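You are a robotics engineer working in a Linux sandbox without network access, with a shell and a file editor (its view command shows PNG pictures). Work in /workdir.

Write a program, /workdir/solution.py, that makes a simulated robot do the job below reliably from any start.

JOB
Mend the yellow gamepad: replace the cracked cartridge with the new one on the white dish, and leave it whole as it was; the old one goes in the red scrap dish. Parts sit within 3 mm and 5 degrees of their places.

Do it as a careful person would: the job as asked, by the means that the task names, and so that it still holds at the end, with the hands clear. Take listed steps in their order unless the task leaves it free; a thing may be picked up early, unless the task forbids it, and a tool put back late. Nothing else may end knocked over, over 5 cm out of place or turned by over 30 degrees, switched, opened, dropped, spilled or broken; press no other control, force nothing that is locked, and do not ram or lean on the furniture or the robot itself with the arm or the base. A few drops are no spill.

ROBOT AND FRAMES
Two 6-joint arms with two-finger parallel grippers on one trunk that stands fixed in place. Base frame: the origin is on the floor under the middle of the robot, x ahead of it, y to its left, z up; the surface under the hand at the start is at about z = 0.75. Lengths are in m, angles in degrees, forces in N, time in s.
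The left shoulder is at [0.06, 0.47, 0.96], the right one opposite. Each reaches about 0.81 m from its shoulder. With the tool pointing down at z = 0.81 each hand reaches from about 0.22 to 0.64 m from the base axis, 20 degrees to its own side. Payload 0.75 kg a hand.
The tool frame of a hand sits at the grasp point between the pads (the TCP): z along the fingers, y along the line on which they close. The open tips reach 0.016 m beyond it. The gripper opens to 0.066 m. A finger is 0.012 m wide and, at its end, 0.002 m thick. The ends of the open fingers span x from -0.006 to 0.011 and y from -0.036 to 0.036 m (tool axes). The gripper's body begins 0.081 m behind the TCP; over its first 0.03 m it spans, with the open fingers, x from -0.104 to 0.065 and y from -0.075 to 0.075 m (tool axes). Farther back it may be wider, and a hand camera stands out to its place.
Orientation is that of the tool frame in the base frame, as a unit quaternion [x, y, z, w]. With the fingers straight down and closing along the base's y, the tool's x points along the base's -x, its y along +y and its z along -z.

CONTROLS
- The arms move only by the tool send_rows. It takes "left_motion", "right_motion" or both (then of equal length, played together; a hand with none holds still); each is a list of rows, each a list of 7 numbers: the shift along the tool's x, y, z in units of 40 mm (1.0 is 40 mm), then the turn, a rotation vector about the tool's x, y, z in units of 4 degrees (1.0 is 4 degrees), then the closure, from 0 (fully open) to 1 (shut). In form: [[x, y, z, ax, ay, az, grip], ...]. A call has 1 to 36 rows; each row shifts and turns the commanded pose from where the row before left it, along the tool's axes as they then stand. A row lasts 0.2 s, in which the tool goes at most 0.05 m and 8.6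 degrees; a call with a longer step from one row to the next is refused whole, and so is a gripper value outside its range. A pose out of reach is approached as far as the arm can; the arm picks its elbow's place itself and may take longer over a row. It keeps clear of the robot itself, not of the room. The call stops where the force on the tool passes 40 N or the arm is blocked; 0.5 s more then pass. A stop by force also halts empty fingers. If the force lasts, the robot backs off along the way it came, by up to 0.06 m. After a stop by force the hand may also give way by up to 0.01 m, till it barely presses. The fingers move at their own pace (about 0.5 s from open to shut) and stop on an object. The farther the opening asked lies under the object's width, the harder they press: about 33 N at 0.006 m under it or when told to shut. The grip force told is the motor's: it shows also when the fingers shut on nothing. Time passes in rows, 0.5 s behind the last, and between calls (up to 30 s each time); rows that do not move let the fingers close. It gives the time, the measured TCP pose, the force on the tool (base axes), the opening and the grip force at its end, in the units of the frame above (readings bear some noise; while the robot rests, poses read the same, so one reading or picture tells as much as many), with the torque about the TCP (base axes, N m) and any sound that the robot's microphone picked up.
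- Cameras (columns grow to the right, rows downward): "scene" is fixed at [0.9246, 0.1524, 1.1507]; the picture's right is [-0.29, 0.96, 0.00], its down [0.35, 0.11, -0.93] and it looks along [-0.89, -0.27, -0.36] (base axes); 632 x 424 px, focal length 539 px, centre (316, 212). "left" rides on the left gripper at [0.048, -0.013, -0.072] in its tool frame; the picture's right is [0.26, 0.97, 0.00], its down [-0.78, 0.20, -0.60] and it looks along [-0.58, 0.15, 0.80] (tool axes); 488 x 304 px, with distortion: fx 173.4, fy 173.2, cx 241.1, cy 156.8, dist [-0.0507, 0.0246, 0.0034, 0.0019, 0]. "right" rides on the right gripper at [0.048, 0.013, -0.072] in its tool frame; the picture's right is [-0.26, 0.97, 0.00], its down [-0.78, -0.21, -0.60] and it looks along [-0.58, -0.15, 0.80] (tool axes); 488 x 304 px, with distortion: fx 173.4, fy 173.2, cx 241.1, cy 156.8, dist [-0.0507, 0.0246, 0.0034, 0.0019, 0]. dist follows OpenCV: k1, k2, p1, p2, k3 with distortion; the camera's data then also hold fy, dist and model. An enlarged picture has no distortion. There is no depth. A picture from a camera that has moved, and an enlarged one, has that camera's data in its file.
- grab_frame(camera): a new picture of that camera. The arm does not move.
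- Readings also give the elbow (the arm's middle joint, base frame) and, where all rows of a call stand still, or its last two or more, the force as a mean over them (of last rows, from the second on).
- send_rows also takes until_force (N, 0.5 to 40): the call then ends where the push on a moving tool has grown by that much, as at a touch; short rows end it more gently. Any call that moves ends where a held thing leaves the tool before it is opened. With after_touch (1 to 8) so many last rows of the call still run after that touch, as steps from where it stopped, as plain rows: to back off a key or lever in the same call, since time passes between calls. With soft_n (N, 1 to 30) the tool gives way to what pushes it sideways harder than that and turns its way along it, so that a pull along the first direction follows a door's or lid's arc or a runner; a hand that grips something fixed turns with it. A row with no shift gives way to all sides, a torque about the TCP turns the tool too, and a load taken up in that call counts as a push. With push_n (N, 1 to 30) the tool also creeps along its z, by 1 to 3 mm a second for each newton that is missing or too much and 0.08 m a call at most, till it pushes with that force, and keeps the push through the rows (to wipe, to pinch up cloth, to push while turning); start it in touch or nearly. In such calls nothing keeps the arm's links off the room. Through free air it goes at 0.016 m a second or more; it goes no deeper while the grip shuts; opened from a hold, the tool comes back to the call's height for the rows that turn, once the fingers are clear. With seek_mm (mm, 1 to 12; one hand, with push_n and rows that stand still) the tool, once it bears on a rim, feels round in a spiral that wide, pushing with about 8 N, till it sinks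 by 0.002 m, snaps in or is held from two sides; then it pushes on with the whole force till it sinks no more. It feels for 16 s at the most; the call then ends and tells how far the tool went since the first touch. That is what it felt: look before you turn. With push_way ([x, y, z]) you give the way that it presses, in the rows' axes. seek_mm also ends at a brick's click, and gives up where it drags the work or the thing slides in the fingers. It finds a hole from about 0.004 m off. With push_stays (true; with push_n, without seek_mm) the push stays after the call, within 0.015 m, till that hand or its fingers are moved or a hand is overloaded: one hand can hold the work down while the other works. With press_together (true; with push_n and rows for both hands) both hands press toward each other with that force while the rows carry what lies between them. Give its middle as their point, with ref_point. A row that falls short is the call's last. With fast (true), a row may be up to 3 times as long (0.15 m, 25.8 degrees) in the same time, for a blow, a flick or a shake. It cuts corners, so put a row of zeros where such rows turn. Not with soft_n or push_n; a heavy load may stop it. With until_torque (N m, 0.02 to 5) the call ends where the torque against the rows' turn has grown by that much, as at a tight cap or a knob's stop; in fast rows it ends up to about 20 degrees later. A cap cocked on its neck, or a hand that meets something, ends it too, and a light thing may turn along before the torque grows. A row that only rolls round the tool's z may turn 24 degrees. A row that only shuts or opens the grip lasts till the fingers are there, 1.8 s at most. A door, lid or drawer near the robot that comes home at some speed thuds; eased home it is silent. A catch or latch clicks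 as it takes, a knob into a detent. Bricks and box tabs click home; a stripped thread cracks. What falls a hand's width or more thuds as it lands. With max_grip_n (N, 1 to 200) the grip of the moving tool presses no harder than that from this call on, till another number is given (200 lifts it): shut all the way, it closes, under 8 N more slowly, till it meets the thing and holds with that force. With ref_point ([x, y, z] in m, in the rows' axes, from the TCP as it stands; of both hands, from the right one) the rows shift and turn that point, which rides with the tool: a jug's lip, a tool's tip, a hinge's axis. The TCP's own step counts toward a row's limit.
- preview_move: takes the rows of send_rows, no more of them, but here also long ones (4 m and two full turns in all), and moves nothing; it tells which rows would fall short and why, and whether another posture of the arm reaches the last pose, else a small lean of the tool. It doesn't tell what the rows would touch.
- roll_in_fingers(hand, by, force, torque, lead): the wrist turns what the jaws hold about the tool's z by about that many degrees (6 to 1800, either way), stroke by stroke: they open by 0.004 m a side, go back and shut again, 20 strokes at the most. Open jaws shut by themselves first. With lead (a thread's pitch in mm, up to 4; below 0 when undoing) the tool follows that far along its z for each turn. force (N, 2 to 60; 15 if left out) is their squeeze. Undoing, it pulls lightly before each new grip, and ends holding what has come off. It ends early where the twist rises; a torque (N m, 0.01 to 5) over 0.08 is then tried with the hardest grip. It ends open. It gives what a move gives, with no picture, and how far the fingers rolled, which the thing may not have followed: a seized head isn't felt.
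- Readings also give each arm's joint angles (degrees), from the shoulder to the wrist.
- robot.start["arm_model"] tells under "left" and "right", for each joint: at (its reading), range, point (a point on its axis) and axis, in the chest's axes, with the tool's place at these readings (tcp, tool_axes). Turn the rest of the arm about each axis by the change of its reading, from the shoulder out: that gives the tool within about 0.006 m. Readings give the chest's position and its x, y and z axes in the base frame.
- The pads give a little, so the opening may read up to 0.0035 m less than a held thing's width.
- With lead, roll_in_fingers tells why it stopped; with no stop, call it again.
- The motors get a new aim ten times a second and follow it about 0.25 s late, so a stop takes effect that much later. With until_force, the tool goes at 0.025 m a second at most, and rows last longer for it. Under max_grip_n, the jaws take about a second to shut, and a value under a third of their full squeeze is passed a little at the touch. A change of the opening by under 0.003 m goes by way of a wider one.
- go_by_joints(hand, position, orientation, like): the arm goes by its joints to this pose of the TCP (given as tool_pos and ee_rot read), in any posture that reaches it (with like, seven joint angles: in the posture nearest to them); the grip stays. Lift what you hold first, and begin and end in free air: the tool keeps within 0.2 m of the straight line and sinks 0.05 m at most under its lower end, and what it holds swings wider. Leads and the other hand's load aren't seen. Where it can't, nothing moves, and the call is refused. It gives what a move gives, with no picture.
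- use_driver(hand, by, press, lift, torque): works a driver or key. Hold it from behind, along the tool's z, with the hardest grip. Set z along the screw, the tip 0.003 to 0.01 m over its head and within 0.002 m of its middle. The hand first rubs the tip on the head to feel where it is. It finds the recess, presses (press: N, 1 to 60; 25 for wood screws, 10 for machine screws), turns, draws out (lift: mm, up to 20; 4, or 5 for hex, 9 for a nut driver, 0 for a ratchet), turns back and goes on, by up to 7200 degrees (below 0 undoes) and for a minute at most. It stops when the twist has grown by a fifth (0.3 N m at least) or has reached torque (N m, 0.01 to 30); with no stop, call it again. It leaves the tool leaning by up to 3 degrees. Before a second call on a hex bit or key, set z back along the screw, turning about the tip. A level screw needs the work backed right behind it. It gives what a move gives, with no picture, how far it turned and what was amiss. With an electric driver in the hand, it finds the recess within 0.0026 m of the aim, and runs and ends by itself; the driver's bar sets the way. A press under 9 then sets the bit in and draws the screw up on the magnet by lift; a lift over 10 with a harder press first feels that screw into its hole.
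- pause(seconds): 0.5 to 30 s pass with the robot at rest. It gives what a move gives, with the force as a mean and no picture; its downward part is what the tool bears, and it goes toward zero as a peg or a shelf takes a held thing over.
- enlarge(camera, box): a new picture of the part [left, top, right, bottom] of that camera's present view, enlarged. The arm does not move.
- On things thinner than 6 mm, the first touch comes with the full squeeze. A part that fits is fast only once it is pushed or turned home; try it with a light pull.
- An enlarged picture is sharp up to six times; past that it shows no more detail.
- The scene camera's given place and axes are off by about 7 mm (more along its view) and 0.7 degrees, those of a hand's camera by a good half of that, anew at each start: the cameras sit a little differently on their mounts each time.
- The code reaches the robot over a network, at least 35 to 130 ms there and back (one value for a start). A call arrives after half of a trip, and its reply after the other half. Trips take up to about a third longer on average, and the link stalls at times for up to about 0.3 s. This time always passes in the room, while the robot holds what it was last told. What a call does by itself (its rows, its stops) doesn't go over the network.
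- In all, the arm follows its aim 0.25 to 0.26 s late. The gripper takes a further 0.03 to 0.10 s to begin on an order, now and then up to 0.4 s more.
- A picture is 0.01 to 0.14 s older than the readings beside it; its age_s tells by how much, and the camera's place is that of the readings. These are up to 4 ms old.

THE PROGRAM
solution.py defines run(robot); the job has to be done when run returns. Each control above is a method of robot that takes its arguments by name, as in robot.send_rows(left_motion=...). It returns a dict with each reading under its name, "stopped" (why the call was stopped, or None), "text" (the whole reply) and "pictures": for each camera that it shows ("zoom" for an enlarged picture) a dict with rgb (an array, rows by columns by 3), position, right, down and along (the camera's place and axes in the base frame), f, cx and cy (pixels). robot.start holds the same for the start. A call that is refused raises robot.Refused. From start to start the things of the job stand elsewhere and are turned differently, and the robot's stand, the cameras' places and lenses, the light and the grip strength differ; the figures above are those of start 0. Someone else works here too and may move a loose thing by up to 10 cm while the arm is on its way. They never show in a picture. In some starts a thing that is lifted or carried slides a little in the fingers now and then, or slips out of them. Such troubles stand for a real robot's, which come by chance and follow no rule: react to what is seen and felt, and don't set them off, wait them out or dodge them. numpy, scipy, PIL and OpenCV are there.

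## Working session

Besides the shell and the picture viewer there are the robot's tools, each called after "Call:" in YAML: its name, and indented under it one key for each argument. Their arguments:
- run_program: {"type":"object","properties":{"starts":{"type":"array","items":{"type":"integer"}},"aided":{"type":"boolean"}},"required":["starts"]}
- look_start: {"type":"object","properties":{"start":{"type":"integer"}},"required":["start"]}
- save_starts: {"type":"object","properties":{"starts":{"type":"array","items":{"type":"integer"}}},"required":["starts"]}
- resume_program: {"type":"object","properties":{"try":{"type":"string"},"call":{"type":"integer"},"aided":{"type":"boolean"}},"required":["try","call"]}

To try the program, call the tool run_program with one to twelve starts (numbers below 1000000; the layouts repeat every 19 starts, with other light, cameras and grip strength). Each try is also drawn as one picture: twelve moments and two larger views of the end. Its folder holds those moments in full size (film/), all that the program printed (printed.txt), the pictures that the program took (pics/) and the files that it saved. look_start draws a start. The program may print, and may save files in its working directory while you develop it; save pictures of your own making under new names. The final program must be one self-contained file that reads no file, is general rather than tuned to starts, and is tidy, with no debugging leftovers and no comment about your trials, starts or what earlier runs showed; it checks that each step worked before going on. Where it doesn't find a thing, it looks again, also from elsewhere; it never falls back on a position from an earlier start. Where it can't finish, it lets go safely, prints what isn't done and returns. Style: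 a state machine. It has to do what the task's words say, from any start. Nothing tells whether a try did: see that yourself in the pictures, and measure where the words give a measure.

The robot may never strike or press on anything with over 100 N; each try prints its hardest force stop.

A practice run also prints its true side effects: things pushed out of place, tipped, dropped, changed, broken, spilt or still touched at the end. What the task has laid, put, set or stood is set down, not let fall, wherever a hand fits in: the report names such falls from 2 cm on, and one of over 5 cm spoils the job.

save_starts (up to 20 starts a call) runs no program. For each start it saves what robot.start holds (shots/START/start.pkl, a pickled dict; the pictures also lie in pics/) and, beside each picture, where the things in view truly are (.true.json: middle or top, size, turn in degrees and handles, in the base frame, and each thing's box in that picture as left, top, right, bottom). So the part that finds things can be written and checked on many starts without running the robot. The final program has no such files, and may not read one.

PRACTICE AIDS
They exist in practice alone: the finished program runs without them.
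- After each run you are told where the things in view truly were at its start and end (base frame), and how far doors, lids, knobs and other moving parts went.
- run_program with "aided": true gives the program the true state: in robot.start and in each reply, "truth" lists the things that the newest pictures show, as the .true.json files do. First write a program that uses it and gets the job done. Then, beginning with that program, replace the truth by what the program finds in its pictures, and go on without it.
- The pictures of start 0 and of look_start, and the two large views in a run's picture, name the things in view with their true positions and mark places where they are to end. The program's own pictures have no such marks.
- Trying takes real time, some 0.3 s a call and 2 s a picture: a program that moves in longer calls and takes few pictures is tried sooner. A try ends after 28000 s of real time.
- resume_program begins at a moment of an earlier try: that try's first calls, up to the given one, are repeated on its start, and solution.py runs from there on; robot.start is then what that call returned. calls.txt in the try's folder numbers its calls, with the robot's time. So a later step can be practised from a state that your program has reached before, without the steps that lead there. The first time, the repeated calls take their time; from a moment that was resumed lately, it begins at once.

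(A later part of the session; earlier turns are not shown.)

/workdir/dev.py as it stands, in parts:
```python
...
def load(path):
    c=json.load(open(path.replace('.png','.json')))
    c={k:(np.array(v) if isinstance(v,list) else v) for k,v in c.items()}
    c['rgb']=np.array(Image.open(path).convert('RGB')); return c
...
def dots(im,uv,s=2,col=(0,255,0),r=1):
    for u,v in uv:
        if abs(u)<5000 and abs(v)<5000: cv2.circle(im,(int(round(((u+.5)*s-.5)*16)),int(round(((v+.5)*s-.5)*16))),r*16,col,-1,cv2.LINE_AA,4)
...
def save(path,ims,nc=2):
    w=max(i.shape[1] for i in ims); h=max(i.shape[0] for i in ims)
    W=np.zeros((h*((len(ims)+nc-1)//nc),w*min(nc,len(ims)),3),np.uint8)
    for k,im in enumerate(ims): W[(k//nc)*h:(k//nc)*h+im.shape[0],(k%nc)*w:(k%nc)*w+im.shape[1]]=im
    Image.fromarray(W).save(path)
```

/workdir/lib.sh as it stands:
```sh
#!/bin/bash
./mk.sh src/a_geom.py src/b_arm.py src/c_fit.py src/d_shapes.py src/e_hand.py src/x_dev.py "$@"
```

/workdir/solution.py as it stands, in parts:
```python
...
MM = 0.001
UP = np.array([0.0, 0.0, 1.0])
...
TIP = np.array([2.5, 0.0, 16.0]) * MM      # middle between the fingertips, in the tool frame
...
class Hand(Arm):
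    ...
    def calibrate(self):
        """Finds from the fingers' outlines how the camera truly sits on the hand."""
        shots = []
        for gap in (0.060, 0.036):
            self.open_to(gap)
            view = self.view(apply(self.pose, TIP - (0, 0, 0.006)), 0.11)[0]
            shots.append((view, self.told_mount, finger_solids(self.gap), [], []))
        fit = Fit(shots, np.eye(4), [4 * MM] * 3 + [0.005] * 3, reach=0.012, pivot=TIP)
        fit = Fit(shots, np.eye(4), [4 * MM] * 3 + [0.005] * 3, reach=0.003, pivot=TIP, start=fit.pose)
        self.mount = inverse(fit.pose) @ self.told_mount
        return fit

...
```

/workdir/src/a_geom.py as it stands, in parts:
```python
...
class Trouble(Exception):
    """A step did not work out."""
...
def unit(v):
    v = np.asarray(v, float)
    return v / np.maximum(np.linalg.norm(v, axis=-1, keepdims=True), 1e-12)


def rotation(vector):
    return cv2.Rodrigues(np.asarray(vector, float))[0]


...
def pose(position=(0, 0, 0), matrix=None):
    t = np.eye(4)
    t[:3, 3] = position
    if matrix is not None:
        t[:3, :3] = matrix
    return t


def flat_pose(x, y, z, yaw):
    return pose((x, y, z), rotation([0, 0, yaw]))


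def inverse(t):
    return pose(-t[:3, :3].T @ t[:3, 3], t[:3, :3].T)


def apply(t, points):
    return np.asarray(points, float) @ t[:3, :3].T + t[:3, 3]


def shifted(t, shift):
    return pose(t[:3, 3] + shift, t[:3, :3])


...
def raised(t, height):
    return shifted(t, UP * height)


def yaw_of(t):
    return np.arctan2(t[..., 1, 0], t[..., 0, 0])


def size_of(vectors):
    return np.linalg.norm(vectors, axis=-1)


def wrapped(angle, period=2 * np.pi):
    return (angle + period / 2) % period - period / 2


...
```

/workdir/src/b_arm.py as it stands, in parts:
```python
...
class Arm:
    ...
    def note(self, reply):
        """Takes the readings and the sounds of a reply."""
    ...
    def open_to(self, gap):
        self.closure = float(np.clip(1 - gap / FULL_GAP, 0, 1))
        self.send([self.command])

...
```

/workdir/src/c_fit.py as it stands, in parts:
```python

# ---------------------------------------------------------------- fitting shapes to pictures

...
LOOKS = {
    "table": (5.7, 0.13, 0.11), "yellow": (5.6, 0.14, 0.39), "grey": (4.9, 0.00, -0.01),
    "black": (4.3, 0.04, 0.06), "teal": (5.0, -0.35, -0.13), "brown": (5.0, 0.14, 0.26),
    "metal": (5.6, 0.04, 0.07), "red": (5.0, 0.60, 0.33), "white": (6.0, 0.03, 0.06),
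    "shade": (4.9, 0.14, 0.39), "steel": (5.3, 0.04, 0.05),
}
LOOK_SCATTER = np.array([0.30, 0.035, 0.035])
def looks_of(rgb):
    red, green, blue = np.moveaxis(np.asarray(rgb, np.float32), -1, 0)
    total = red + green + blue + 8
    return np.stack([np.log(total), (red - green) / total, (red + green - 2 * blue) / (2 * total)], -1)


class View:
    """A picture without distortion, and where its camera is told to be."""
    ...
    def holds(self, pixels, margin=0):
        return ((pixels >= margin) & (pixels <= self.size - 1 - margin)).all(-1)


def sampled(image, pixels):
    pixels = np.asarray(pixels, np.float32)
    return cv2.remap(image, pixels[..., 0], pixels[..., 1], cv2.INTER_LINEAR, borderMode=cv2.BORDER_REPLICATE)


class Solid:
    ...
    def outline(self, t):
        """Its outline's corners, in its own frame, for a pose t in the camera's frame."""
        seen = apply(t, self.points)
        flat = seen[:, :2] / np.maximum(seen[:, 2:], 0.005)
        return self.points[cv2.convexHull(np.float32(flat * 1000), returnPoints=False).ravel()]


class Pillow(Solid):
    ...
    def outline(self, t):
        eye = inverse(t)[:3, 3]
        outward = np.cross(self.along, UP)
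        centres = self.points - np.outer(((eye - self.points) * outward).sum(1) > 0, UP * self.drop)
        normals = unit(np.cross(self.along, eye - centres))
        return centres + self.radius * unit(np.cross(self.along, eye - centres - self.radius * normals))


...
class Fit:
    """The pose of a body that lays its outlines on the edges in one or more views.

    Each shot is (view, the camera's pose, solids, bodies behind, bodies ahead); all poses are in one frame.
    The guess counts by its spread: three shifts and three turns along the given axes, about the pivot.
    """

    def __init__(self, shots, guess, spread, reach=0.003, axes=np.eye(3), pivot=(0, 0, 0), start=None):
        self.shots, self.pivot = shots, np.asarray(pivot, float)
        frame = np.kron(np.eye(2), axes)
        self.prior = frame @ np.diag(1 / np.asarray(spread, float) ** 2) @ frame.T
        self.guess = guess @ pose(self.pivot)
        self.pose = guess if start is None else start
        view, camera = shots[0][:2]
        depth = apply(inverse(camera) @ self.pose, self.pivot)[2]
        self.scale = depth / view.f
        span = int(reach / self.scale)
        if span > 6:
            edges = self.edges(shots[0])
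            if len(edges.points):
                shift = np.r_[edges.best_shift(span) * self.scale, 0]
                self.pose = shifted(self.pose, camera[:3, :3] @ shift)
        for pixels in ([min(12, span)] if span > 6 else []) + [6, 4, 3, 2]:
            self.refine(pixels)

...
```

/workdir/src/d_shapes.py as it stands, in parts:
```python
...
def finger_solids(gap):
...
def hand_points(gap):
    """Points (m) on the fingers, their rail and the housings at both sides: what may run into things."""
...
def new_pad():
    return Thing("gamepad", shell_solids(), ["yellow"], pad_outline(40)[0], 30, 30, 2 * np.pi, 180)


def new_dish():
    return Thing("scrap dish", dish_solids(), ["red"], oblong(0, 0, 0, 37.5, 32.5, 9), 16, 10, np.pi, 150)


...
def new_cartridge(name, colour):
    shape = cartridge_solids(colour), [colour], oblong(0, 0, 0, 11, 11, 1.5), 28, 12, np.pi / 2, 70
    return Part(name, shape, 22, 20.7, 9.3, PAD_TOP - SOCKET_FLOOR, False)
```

```bash
cd /workdir; cat > src/e_hand.py <<'EOF'


# ---------------------------------------------------------------- hands

class Hand(Arm):
    """An arm with its camera, and the part that it holds with that part's pose in the hand."""

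    def __init__(self, robot, side, heard):
        super().__init__(robot, side, heard)
        self.lens = View(robot.start["pictures"][side])
        self.mount = self.told_mount = inverse(self.reading) @ self.lens.told
        self.calibration = 0.0
        self.part, self.hold = None, None

    @property
    def camera(self):
        return self.pose @ self.mount

    def bodies(self):
        """What the hand's camera always has before it."""
        held = [(self.part.solids, self.pose @ self.hold)] if self.part else []
        return held + [(finger_solids(self.gap), self.pose)]

    def points(self):
        held = apply(self.hold, self.part.outline) if self.part else np.zeros((0, 3))
        return np.r_[hand_points(self.gap), held]

    def picture(self):
        return View(self.robot.grab_frame(camera=self.side)["pictures"][self.side])

    def close_up(self, point, width):
        """An enlarged picture that shows so much round a point."""
        seen, size = apply(inverse(self.camera), point), self.lens.size
        half = size / 2 * np.clip(width / max(seen[2], 0.01) * self.lens.f / size[0], 1 / 6, 1)
        middle = np.clip(self.lens.pixels(seen), half, size - half)
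        box = [int(round(v)) for v in (*(middle - half), *(middle + half))]
        reply = self.robot.enlarge(camera=self.side, box=box)
        self.note(reply)
        return View(reply["pictures"]["zoom"])

    def calibrate(self):
        """Finds from the fingers' outlines how the camera truly sits on the hand."""
        shots = []
        for gap in (0.036, 0.060):
            self.open_to(gap)
            view = self.close_up(apply(self.pose, -6 * MM * UP), 0.11)
            shots.append((view, self.told_mount, finger_solids(self.gap), [], []))
        self.open_to(FULL_GAP)
        fit = fitted(shots, np.eye(4), [4 * MM] * 3 + [0.005] * 3, 12 * MM, np.zeros(3))
        if fit.share > self.calibration:
            self.mount, self.calibration = inverse(fit.pose) @ self.told_mount, fit.share

    def levelled(self, seen, known):
        """A seen pose, swung about the fingertips and lifted till it has the tilt and the height of a known one."""
        axis = np.cross(seen[:3, :3] @ known[2, :3], UP)
        swing = pose(self.pose[:3, 3], rotation(unit(axis) * np.arcsin(size_of(axis))))
        level = swing @ shifted(seen, -self.pose[:3, 3])
        return raised(level, known[2, 3] - level[2, 3])


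# ---------------------------------------------------------------- the table from above

def pinkness(looks):
    return looks[..., 1] - looks[..., 2] / 1.5


class Chart:
    """A grid over the work area: where bare table was seen, and what follows from that."""

    CELL, CORNER, SHAPE = 2.5 * MM, np.array([0.05, -0.65]), (300, 480)
    TRUNK_FRONT, TRUNK_TOP = 0.185, 0.075      # of the robot's cross-beam; its top over the table
    CLUTTER, BULK = 0.03, 0.085                # heights taken for small and for large unknown things
    MATERIALS = ["table", "white", "yellow", "red", "teal", "brown", "grey", "black"]

    def __init__(self):
        self.places = self.CORNER + self.CELL * np.moveaxis(np.indices(self.SHAPE), 0, -1)
        self.bare = np.zeros(self.SHAPE, bool)
        self.ground = np.zeros(self.SHAPE, np.float32)

    def at(self, grid, points):
        cells = np.rint((points[..., :2] - self.CORNER) / self.CELL).astype(int)
        cells = np.clip(cells, 0, np.array(self.SHAPE) - 1)
        return grid[cells[..., 0], cells[..., 1]]

    def disc(self, radius):
        return cv2.getStructuringElement(cv2.MORPH_ELLIPSE, (2 * int(round(radius / self.CELL)) + 1,) * 2)

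    def footprint(self, thing):
        corners = (apply(thing.pose, thing.outline)[:, :2] - self.CORNER) / self.CELL
        return cv2.fillPoly(np.zeros(self.SHAPE, np.uint8), [np.int32(np.rint(corners[:, ::-1]))], 1)

    def from_above(self, view, camera, ahead, z):
        """The looks of a picture on a level plane, counted from the table's look, and where the plane is in sight."""
        hidden = np.zeros(view.size[::-1], np.uint8)
        for solids, t in ahead:
            for solid in solids:
                corners = view.pixels(apply(inverse(camera) @ t, solid.outline(inverse(camera) @ t)))
                cv2.fillPoly(hidden, [np.int32(np.clip(corners, -3e4, 3e4))], 1)
        pixels = view.pixels(apply(inverse(camera), np.dstack([self.places, np.full(self.SHAPE, z)])))
        seen = view.holds(pixels, 2) & (sampled(cv2.dilate(hidden, np.ones((7, 7))), pixels) == 0)
        looks = cv2.GaussianBlur(sampled(view.looks, pixels), (0, 0), 0.8)
        middle = looks[seen & (np.abs(self.places - (0.42, -0.12)) < (0.17, 0.3)).all(-1)]
        if len(middle) < 200:
            return looks, np.zeros_like(seen)
        bright = middle[middle[:, 0] > np.percentile(middle[:, 0], 75) - 0.6]
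        table = np.median(bright[np.abs(pinkness(bright) - np.percentile(pinkness(bright), 70)) < 0.012], 0)
        return looks - table, seen

    def add(self, view, camera, ahead):
        looks, seen = self.from_above(view, camera, ahead, TABLE_Z)
        looks = cv2.GaussianBlur(looks, (0, 0), 1.0)
        self.bare |= seen & (pinkness(looks) > -0.018) & (pinkness(looks) < 0.04) & (looks[..., 0] > -0.9)

    def complete(self, things):
        """Takes whatever is on the table and is neither bare nor one of the known things for an obstacle."""
        bare = cv2.morphologyEx(np.uint8(self.bare), cv2.MORPH_CLOSE, self.disc(5 * MM))
        pieces, _ = ndimage.label(cv2.morphologyEx(bare, cv2.MORPH_OPEN, self.disc(5 * MM)))
        if not pieces.any():
            raise Trouble("the table is not in sight")
        self.bare = pieces == np.argmax(np.bincount(pieces[pieces > 0]))
        table = cv2.fillConvexPoly(np.zeros_like(bare), cv2.convexHull(cv2.findNonZero(np.uint8(self.bare))), 1)
        unknown = cv2.erode(table, self.disc(10 * MM)) & ~self.bare
        for thing in things:
            unknown &= cv2.dilate(self.footprint(thing), self.disc(15 * MM)) == 0
        self.ground = np.float32(np.maximum(self.CLUTTER * cv2.morphologyEx(unknown, cv2.MORPH_OPEN, self.disc(7 * MM)),
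                                            self.BULK * cv2.morphologyEx(unknown, cv2.MORPH_OPEN, self.disc(36 * MM))))
        self.ground[self.places[..., 0] < self.TRUNK_FRONT] = self.TRUNK_TOP

    def tops(self, things):
        """How high things reach at each place or just beside it."""
        tops = TABLE_Z + self.ground
        for thing in things:
            tops = np.maximum(tops, self.footprint(thing) * np.float32(thing.pose[2, 3] + thing.height))
        return cv2.dilate(tops, self.disc(12 * MM))

    def room(self, things):
        """How far the table is bare round each place."""
        free = self.bare.copy()
        for thing in things:
            free &= self.footprint(thing) == 0
        return ndimage.distance_transform_edt(free) * self.CELL

    def likely_poses(self, view, camera, ahead, thing, allowed):
        """The poses at which a picture shows a patch of the thing's colour and outline, the best first."""
        looks, seen = self.from_above(view, camera, ahead, TABLE_Z + thing.middle[2])
        known = np.array([LOOKS[name] for name in self.MATERIALS]) - LOOKS["table"]
        nearest = size_of((looks[:, :, None] - np.float32(known)) / np.float32(LOOK_SCATTER)).argmin(-1)
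        alike = np.float32(seen & np.isin(nearest, [self.MATERIALS.index(name) for name in thing.colours]))
        half = int((size_of(thing.outline).max() + 20 * MM) / self.CELL)
        yaws = np.arange(0, max(thing.period, DEG), 7.5 * DEG)
        scores = []
        for yaw in yaws:
            corners = apply(flat_pose(0, 0, 0, yaw), thing.outline)[:, 1::-1] / self.CELL + half
            inside = cv2.fillPoly(np.zeros((2 * half + 1,) * 2, np.uint8), [np.int32(np.rint(corners))], 1)
            around = cv2.dilate(inside, self.disc(18 * MM)) - cv2.dilate(inside, self.disc(5 * MM))
            scores.append(cv2.filter2D(alike, -1, inside / inside.sum() - around / around.sum()))
        score, best = np.max(scores, 0) * allowed, np.argmax(scores, 0)
        poses = []
        while len(poses) < 3 and score.max() > 0.3:
            cell = np.unravel_index(score.argmax(), self.SHAPE)
            poses.append(flat_pose(*self.places[cell], TABLE_Z, yaws[best[cell]]))
            score[size_of(self.places - self.places[cell]) < half * self.CELL] = 0
        return poses
EOF
python - <<'EOF'
s=open('/workdir/src/c_fit.py').read()
s+='''

def fitted(shots, guess, spread, reach, pivot):
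    """The best of a wide search and of narrower ones from where it ended."""
    fit = Fit(shots, guess, spread, reach, pivot)
    for again in (reach / 2, 2 * MM):
        if again > 3 * MM and fit.share > 0.8:
            continue
        other = Fit(shots, guess, spread, again, pivot, fit.pose)
        fit = other if other.share >= fit.share - 0.03 else fit
    return fit
'''
s=s.replace('''    def __init__(self, shots, guess, spread, reach=0.003, axes=np.eye(3), pivot=(0, 0, 0), start=None):
        self.shots, self.pivot = shots, np.asarray(pivot, float)
        frame = np.kron(np.eye(2), axes)
        self.prior = frame @ np.diag(1 / np.asarray(spread, float) ** 2) @ frame.T
''','''    def __init__(self, shots, guess, spread, reach, pivot, start=None):
        self.shots, self.pivot = shots, np.asarray(pivot, float)
        self.prior = np.diag(1 / np.asarray(spread, float) ** 2)
''').replace("three shifts and three turns along the given axes, about the pivot.","three shifts and three turns about the pivot. Reach is how far off it may be;\n    share tells how much of the outlines was found.")
open('/workdir/src/c_fit.py','w').write(s)
EOF
cat > devfit.py <<'EOF'
from dev import *
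for _f in ('a_geom','b_arm','c_fit','d_shapes','e_hand'): exec(open('/workdir/src/%s.py'%_f).read())
def draw(fit,k=0,s=2,g=0.6):
    edges,camera,marks,found=fit.sets[k]
    im=bright(edges.view.rgb,g,s)
    o=sum(len(x[0].points) for x in fit.sets[:k]); good=fit.good[o:o+len(marks)]
    px=edges.view.pixels(apply(inverse(camera)@fit.pose,edges.points))
    dots(im,px[good],s,(0,255,0)); dots(im,px[~good],s,(255,0,0)); dots(im,marks[found&~good],s,(0,80,255))
    cv2.putText(im,'%.2f %d'%(fit.share,fit.count),(4,16),0,0.5,(255,255,255),1)
    return im
def unpack(d):
    v=View.__new__(View); v.__dict__.update(d); v.rgb=v.rgb.astype(np.float32); v.looks=looks_of(cv2.GaussianBlur(v.rgb,(0,0),0.8)); return v
EOF
cat > t11.py <<'EOF'
from devfit import *
import time
ims=[]
COL=np.array([(255,180,180),(255,255,255),(255,255,0),(255,0,0),(0,200,200),(140,70,0),(128,128,128),(0,0,0)],np.uint8)
for k in (1,4,8,12,15,6):
    S=pickle.load(open('runs/027_start%d/log.pkl'%k,'rb'))[0]; ch=Chart(); done=0
    for i,s in enumerate(S):
        if s['tag']=='wide' and S[i+1]['share']>0.6:
            v=unpack(s['view']); fix=s['pad']@inverse(S[i+1]['fit']); cam=fix@s['cam']; ahead=[(finger_solids(s['gap']),fix@s['tool']@pose(TIP))]
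            ch.add(v,cam,ahead); t0=time.time(); out=[]
            for th,nm in ((new_pad(),'stick cover'),(new_dish(),'red scrap dish'),(new_cartridge('n','teal'),'cartridge')):
                T=[t for t in s['truth'] if t['name']==nm and 'centre' in t]
                P=ch.likely_poses(v,cam,ahead,th,True)
                out.append([(int(size_of(p[:2,3]-T[0]['centre'][:2])*1000),int(np.degrees(wrapped(yaw_of(p)-np.radians(T[0]['yaw']),th.period)))) if T else np.round(p[:2,3],2) for p in P])
            print(k,s['side'],out,'%.1f'%(time.time()-t0))
            if done<2:
                looks,seen=ch.from_above(v,cam,ahead,0.76); known=np.array([LOOKS[n] for n in ch.MATERIALS])-LOOKS['table']
                im=COL[size_of((looks[:,:,None]-known)/LOOK_SCATTER).argmin(-1)]; im[~seen]=(0,0,90); ims.append(np.ascontiguousarray(im[::-1,::-1])); done+=1
    pad=new_pad(); pad.pose=S[0]['pad']; ch.complete([pad])
    im=np.dstack([ch.bare*200,ch.ground*3000,ch.footprint(pad)*255]).clip(0,255).astype(np.uint8); ims.append(np.ascontiguousarray(im[::-1,::-1]))
    while len(ims)%3: ims.append(ims[-1]*0)
save('tmp/a.png',ims,3)
EOF
python t11.py
```

```text
1 right [[], [], []] 1.1
1 right [[], [(2, 0)], []] 0.9
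1 left [[], [], []] 0.9
1 left [[], [(4, -7)], []] 1.0
4 right [[(27, -166)], [], []] 0.9
4 right [[], [(1, 0)], []] 0.9
8 right [[(15, 12)], [(2, -3)], []] 0.9
8 left [[], [(1, -3)], []] 1.0
8 left [[], [], []] 0.9
12 right [[], [], []] 0.9
12 right [[], [(3, 0)], []] 0.9
12 left [[], [(2, 7)], []] 1.0
15 right [[(9, 0)], [(0, -7)], []] 0.8
15 left [[], [(3, 7)], []] 0.9
6 right [[(11, -5)], [], []] 0.9
6 right [[], [(2, 7)], []] 1.2
6 left [[(14, -12)], [(21, 30)], []] 1.1
```

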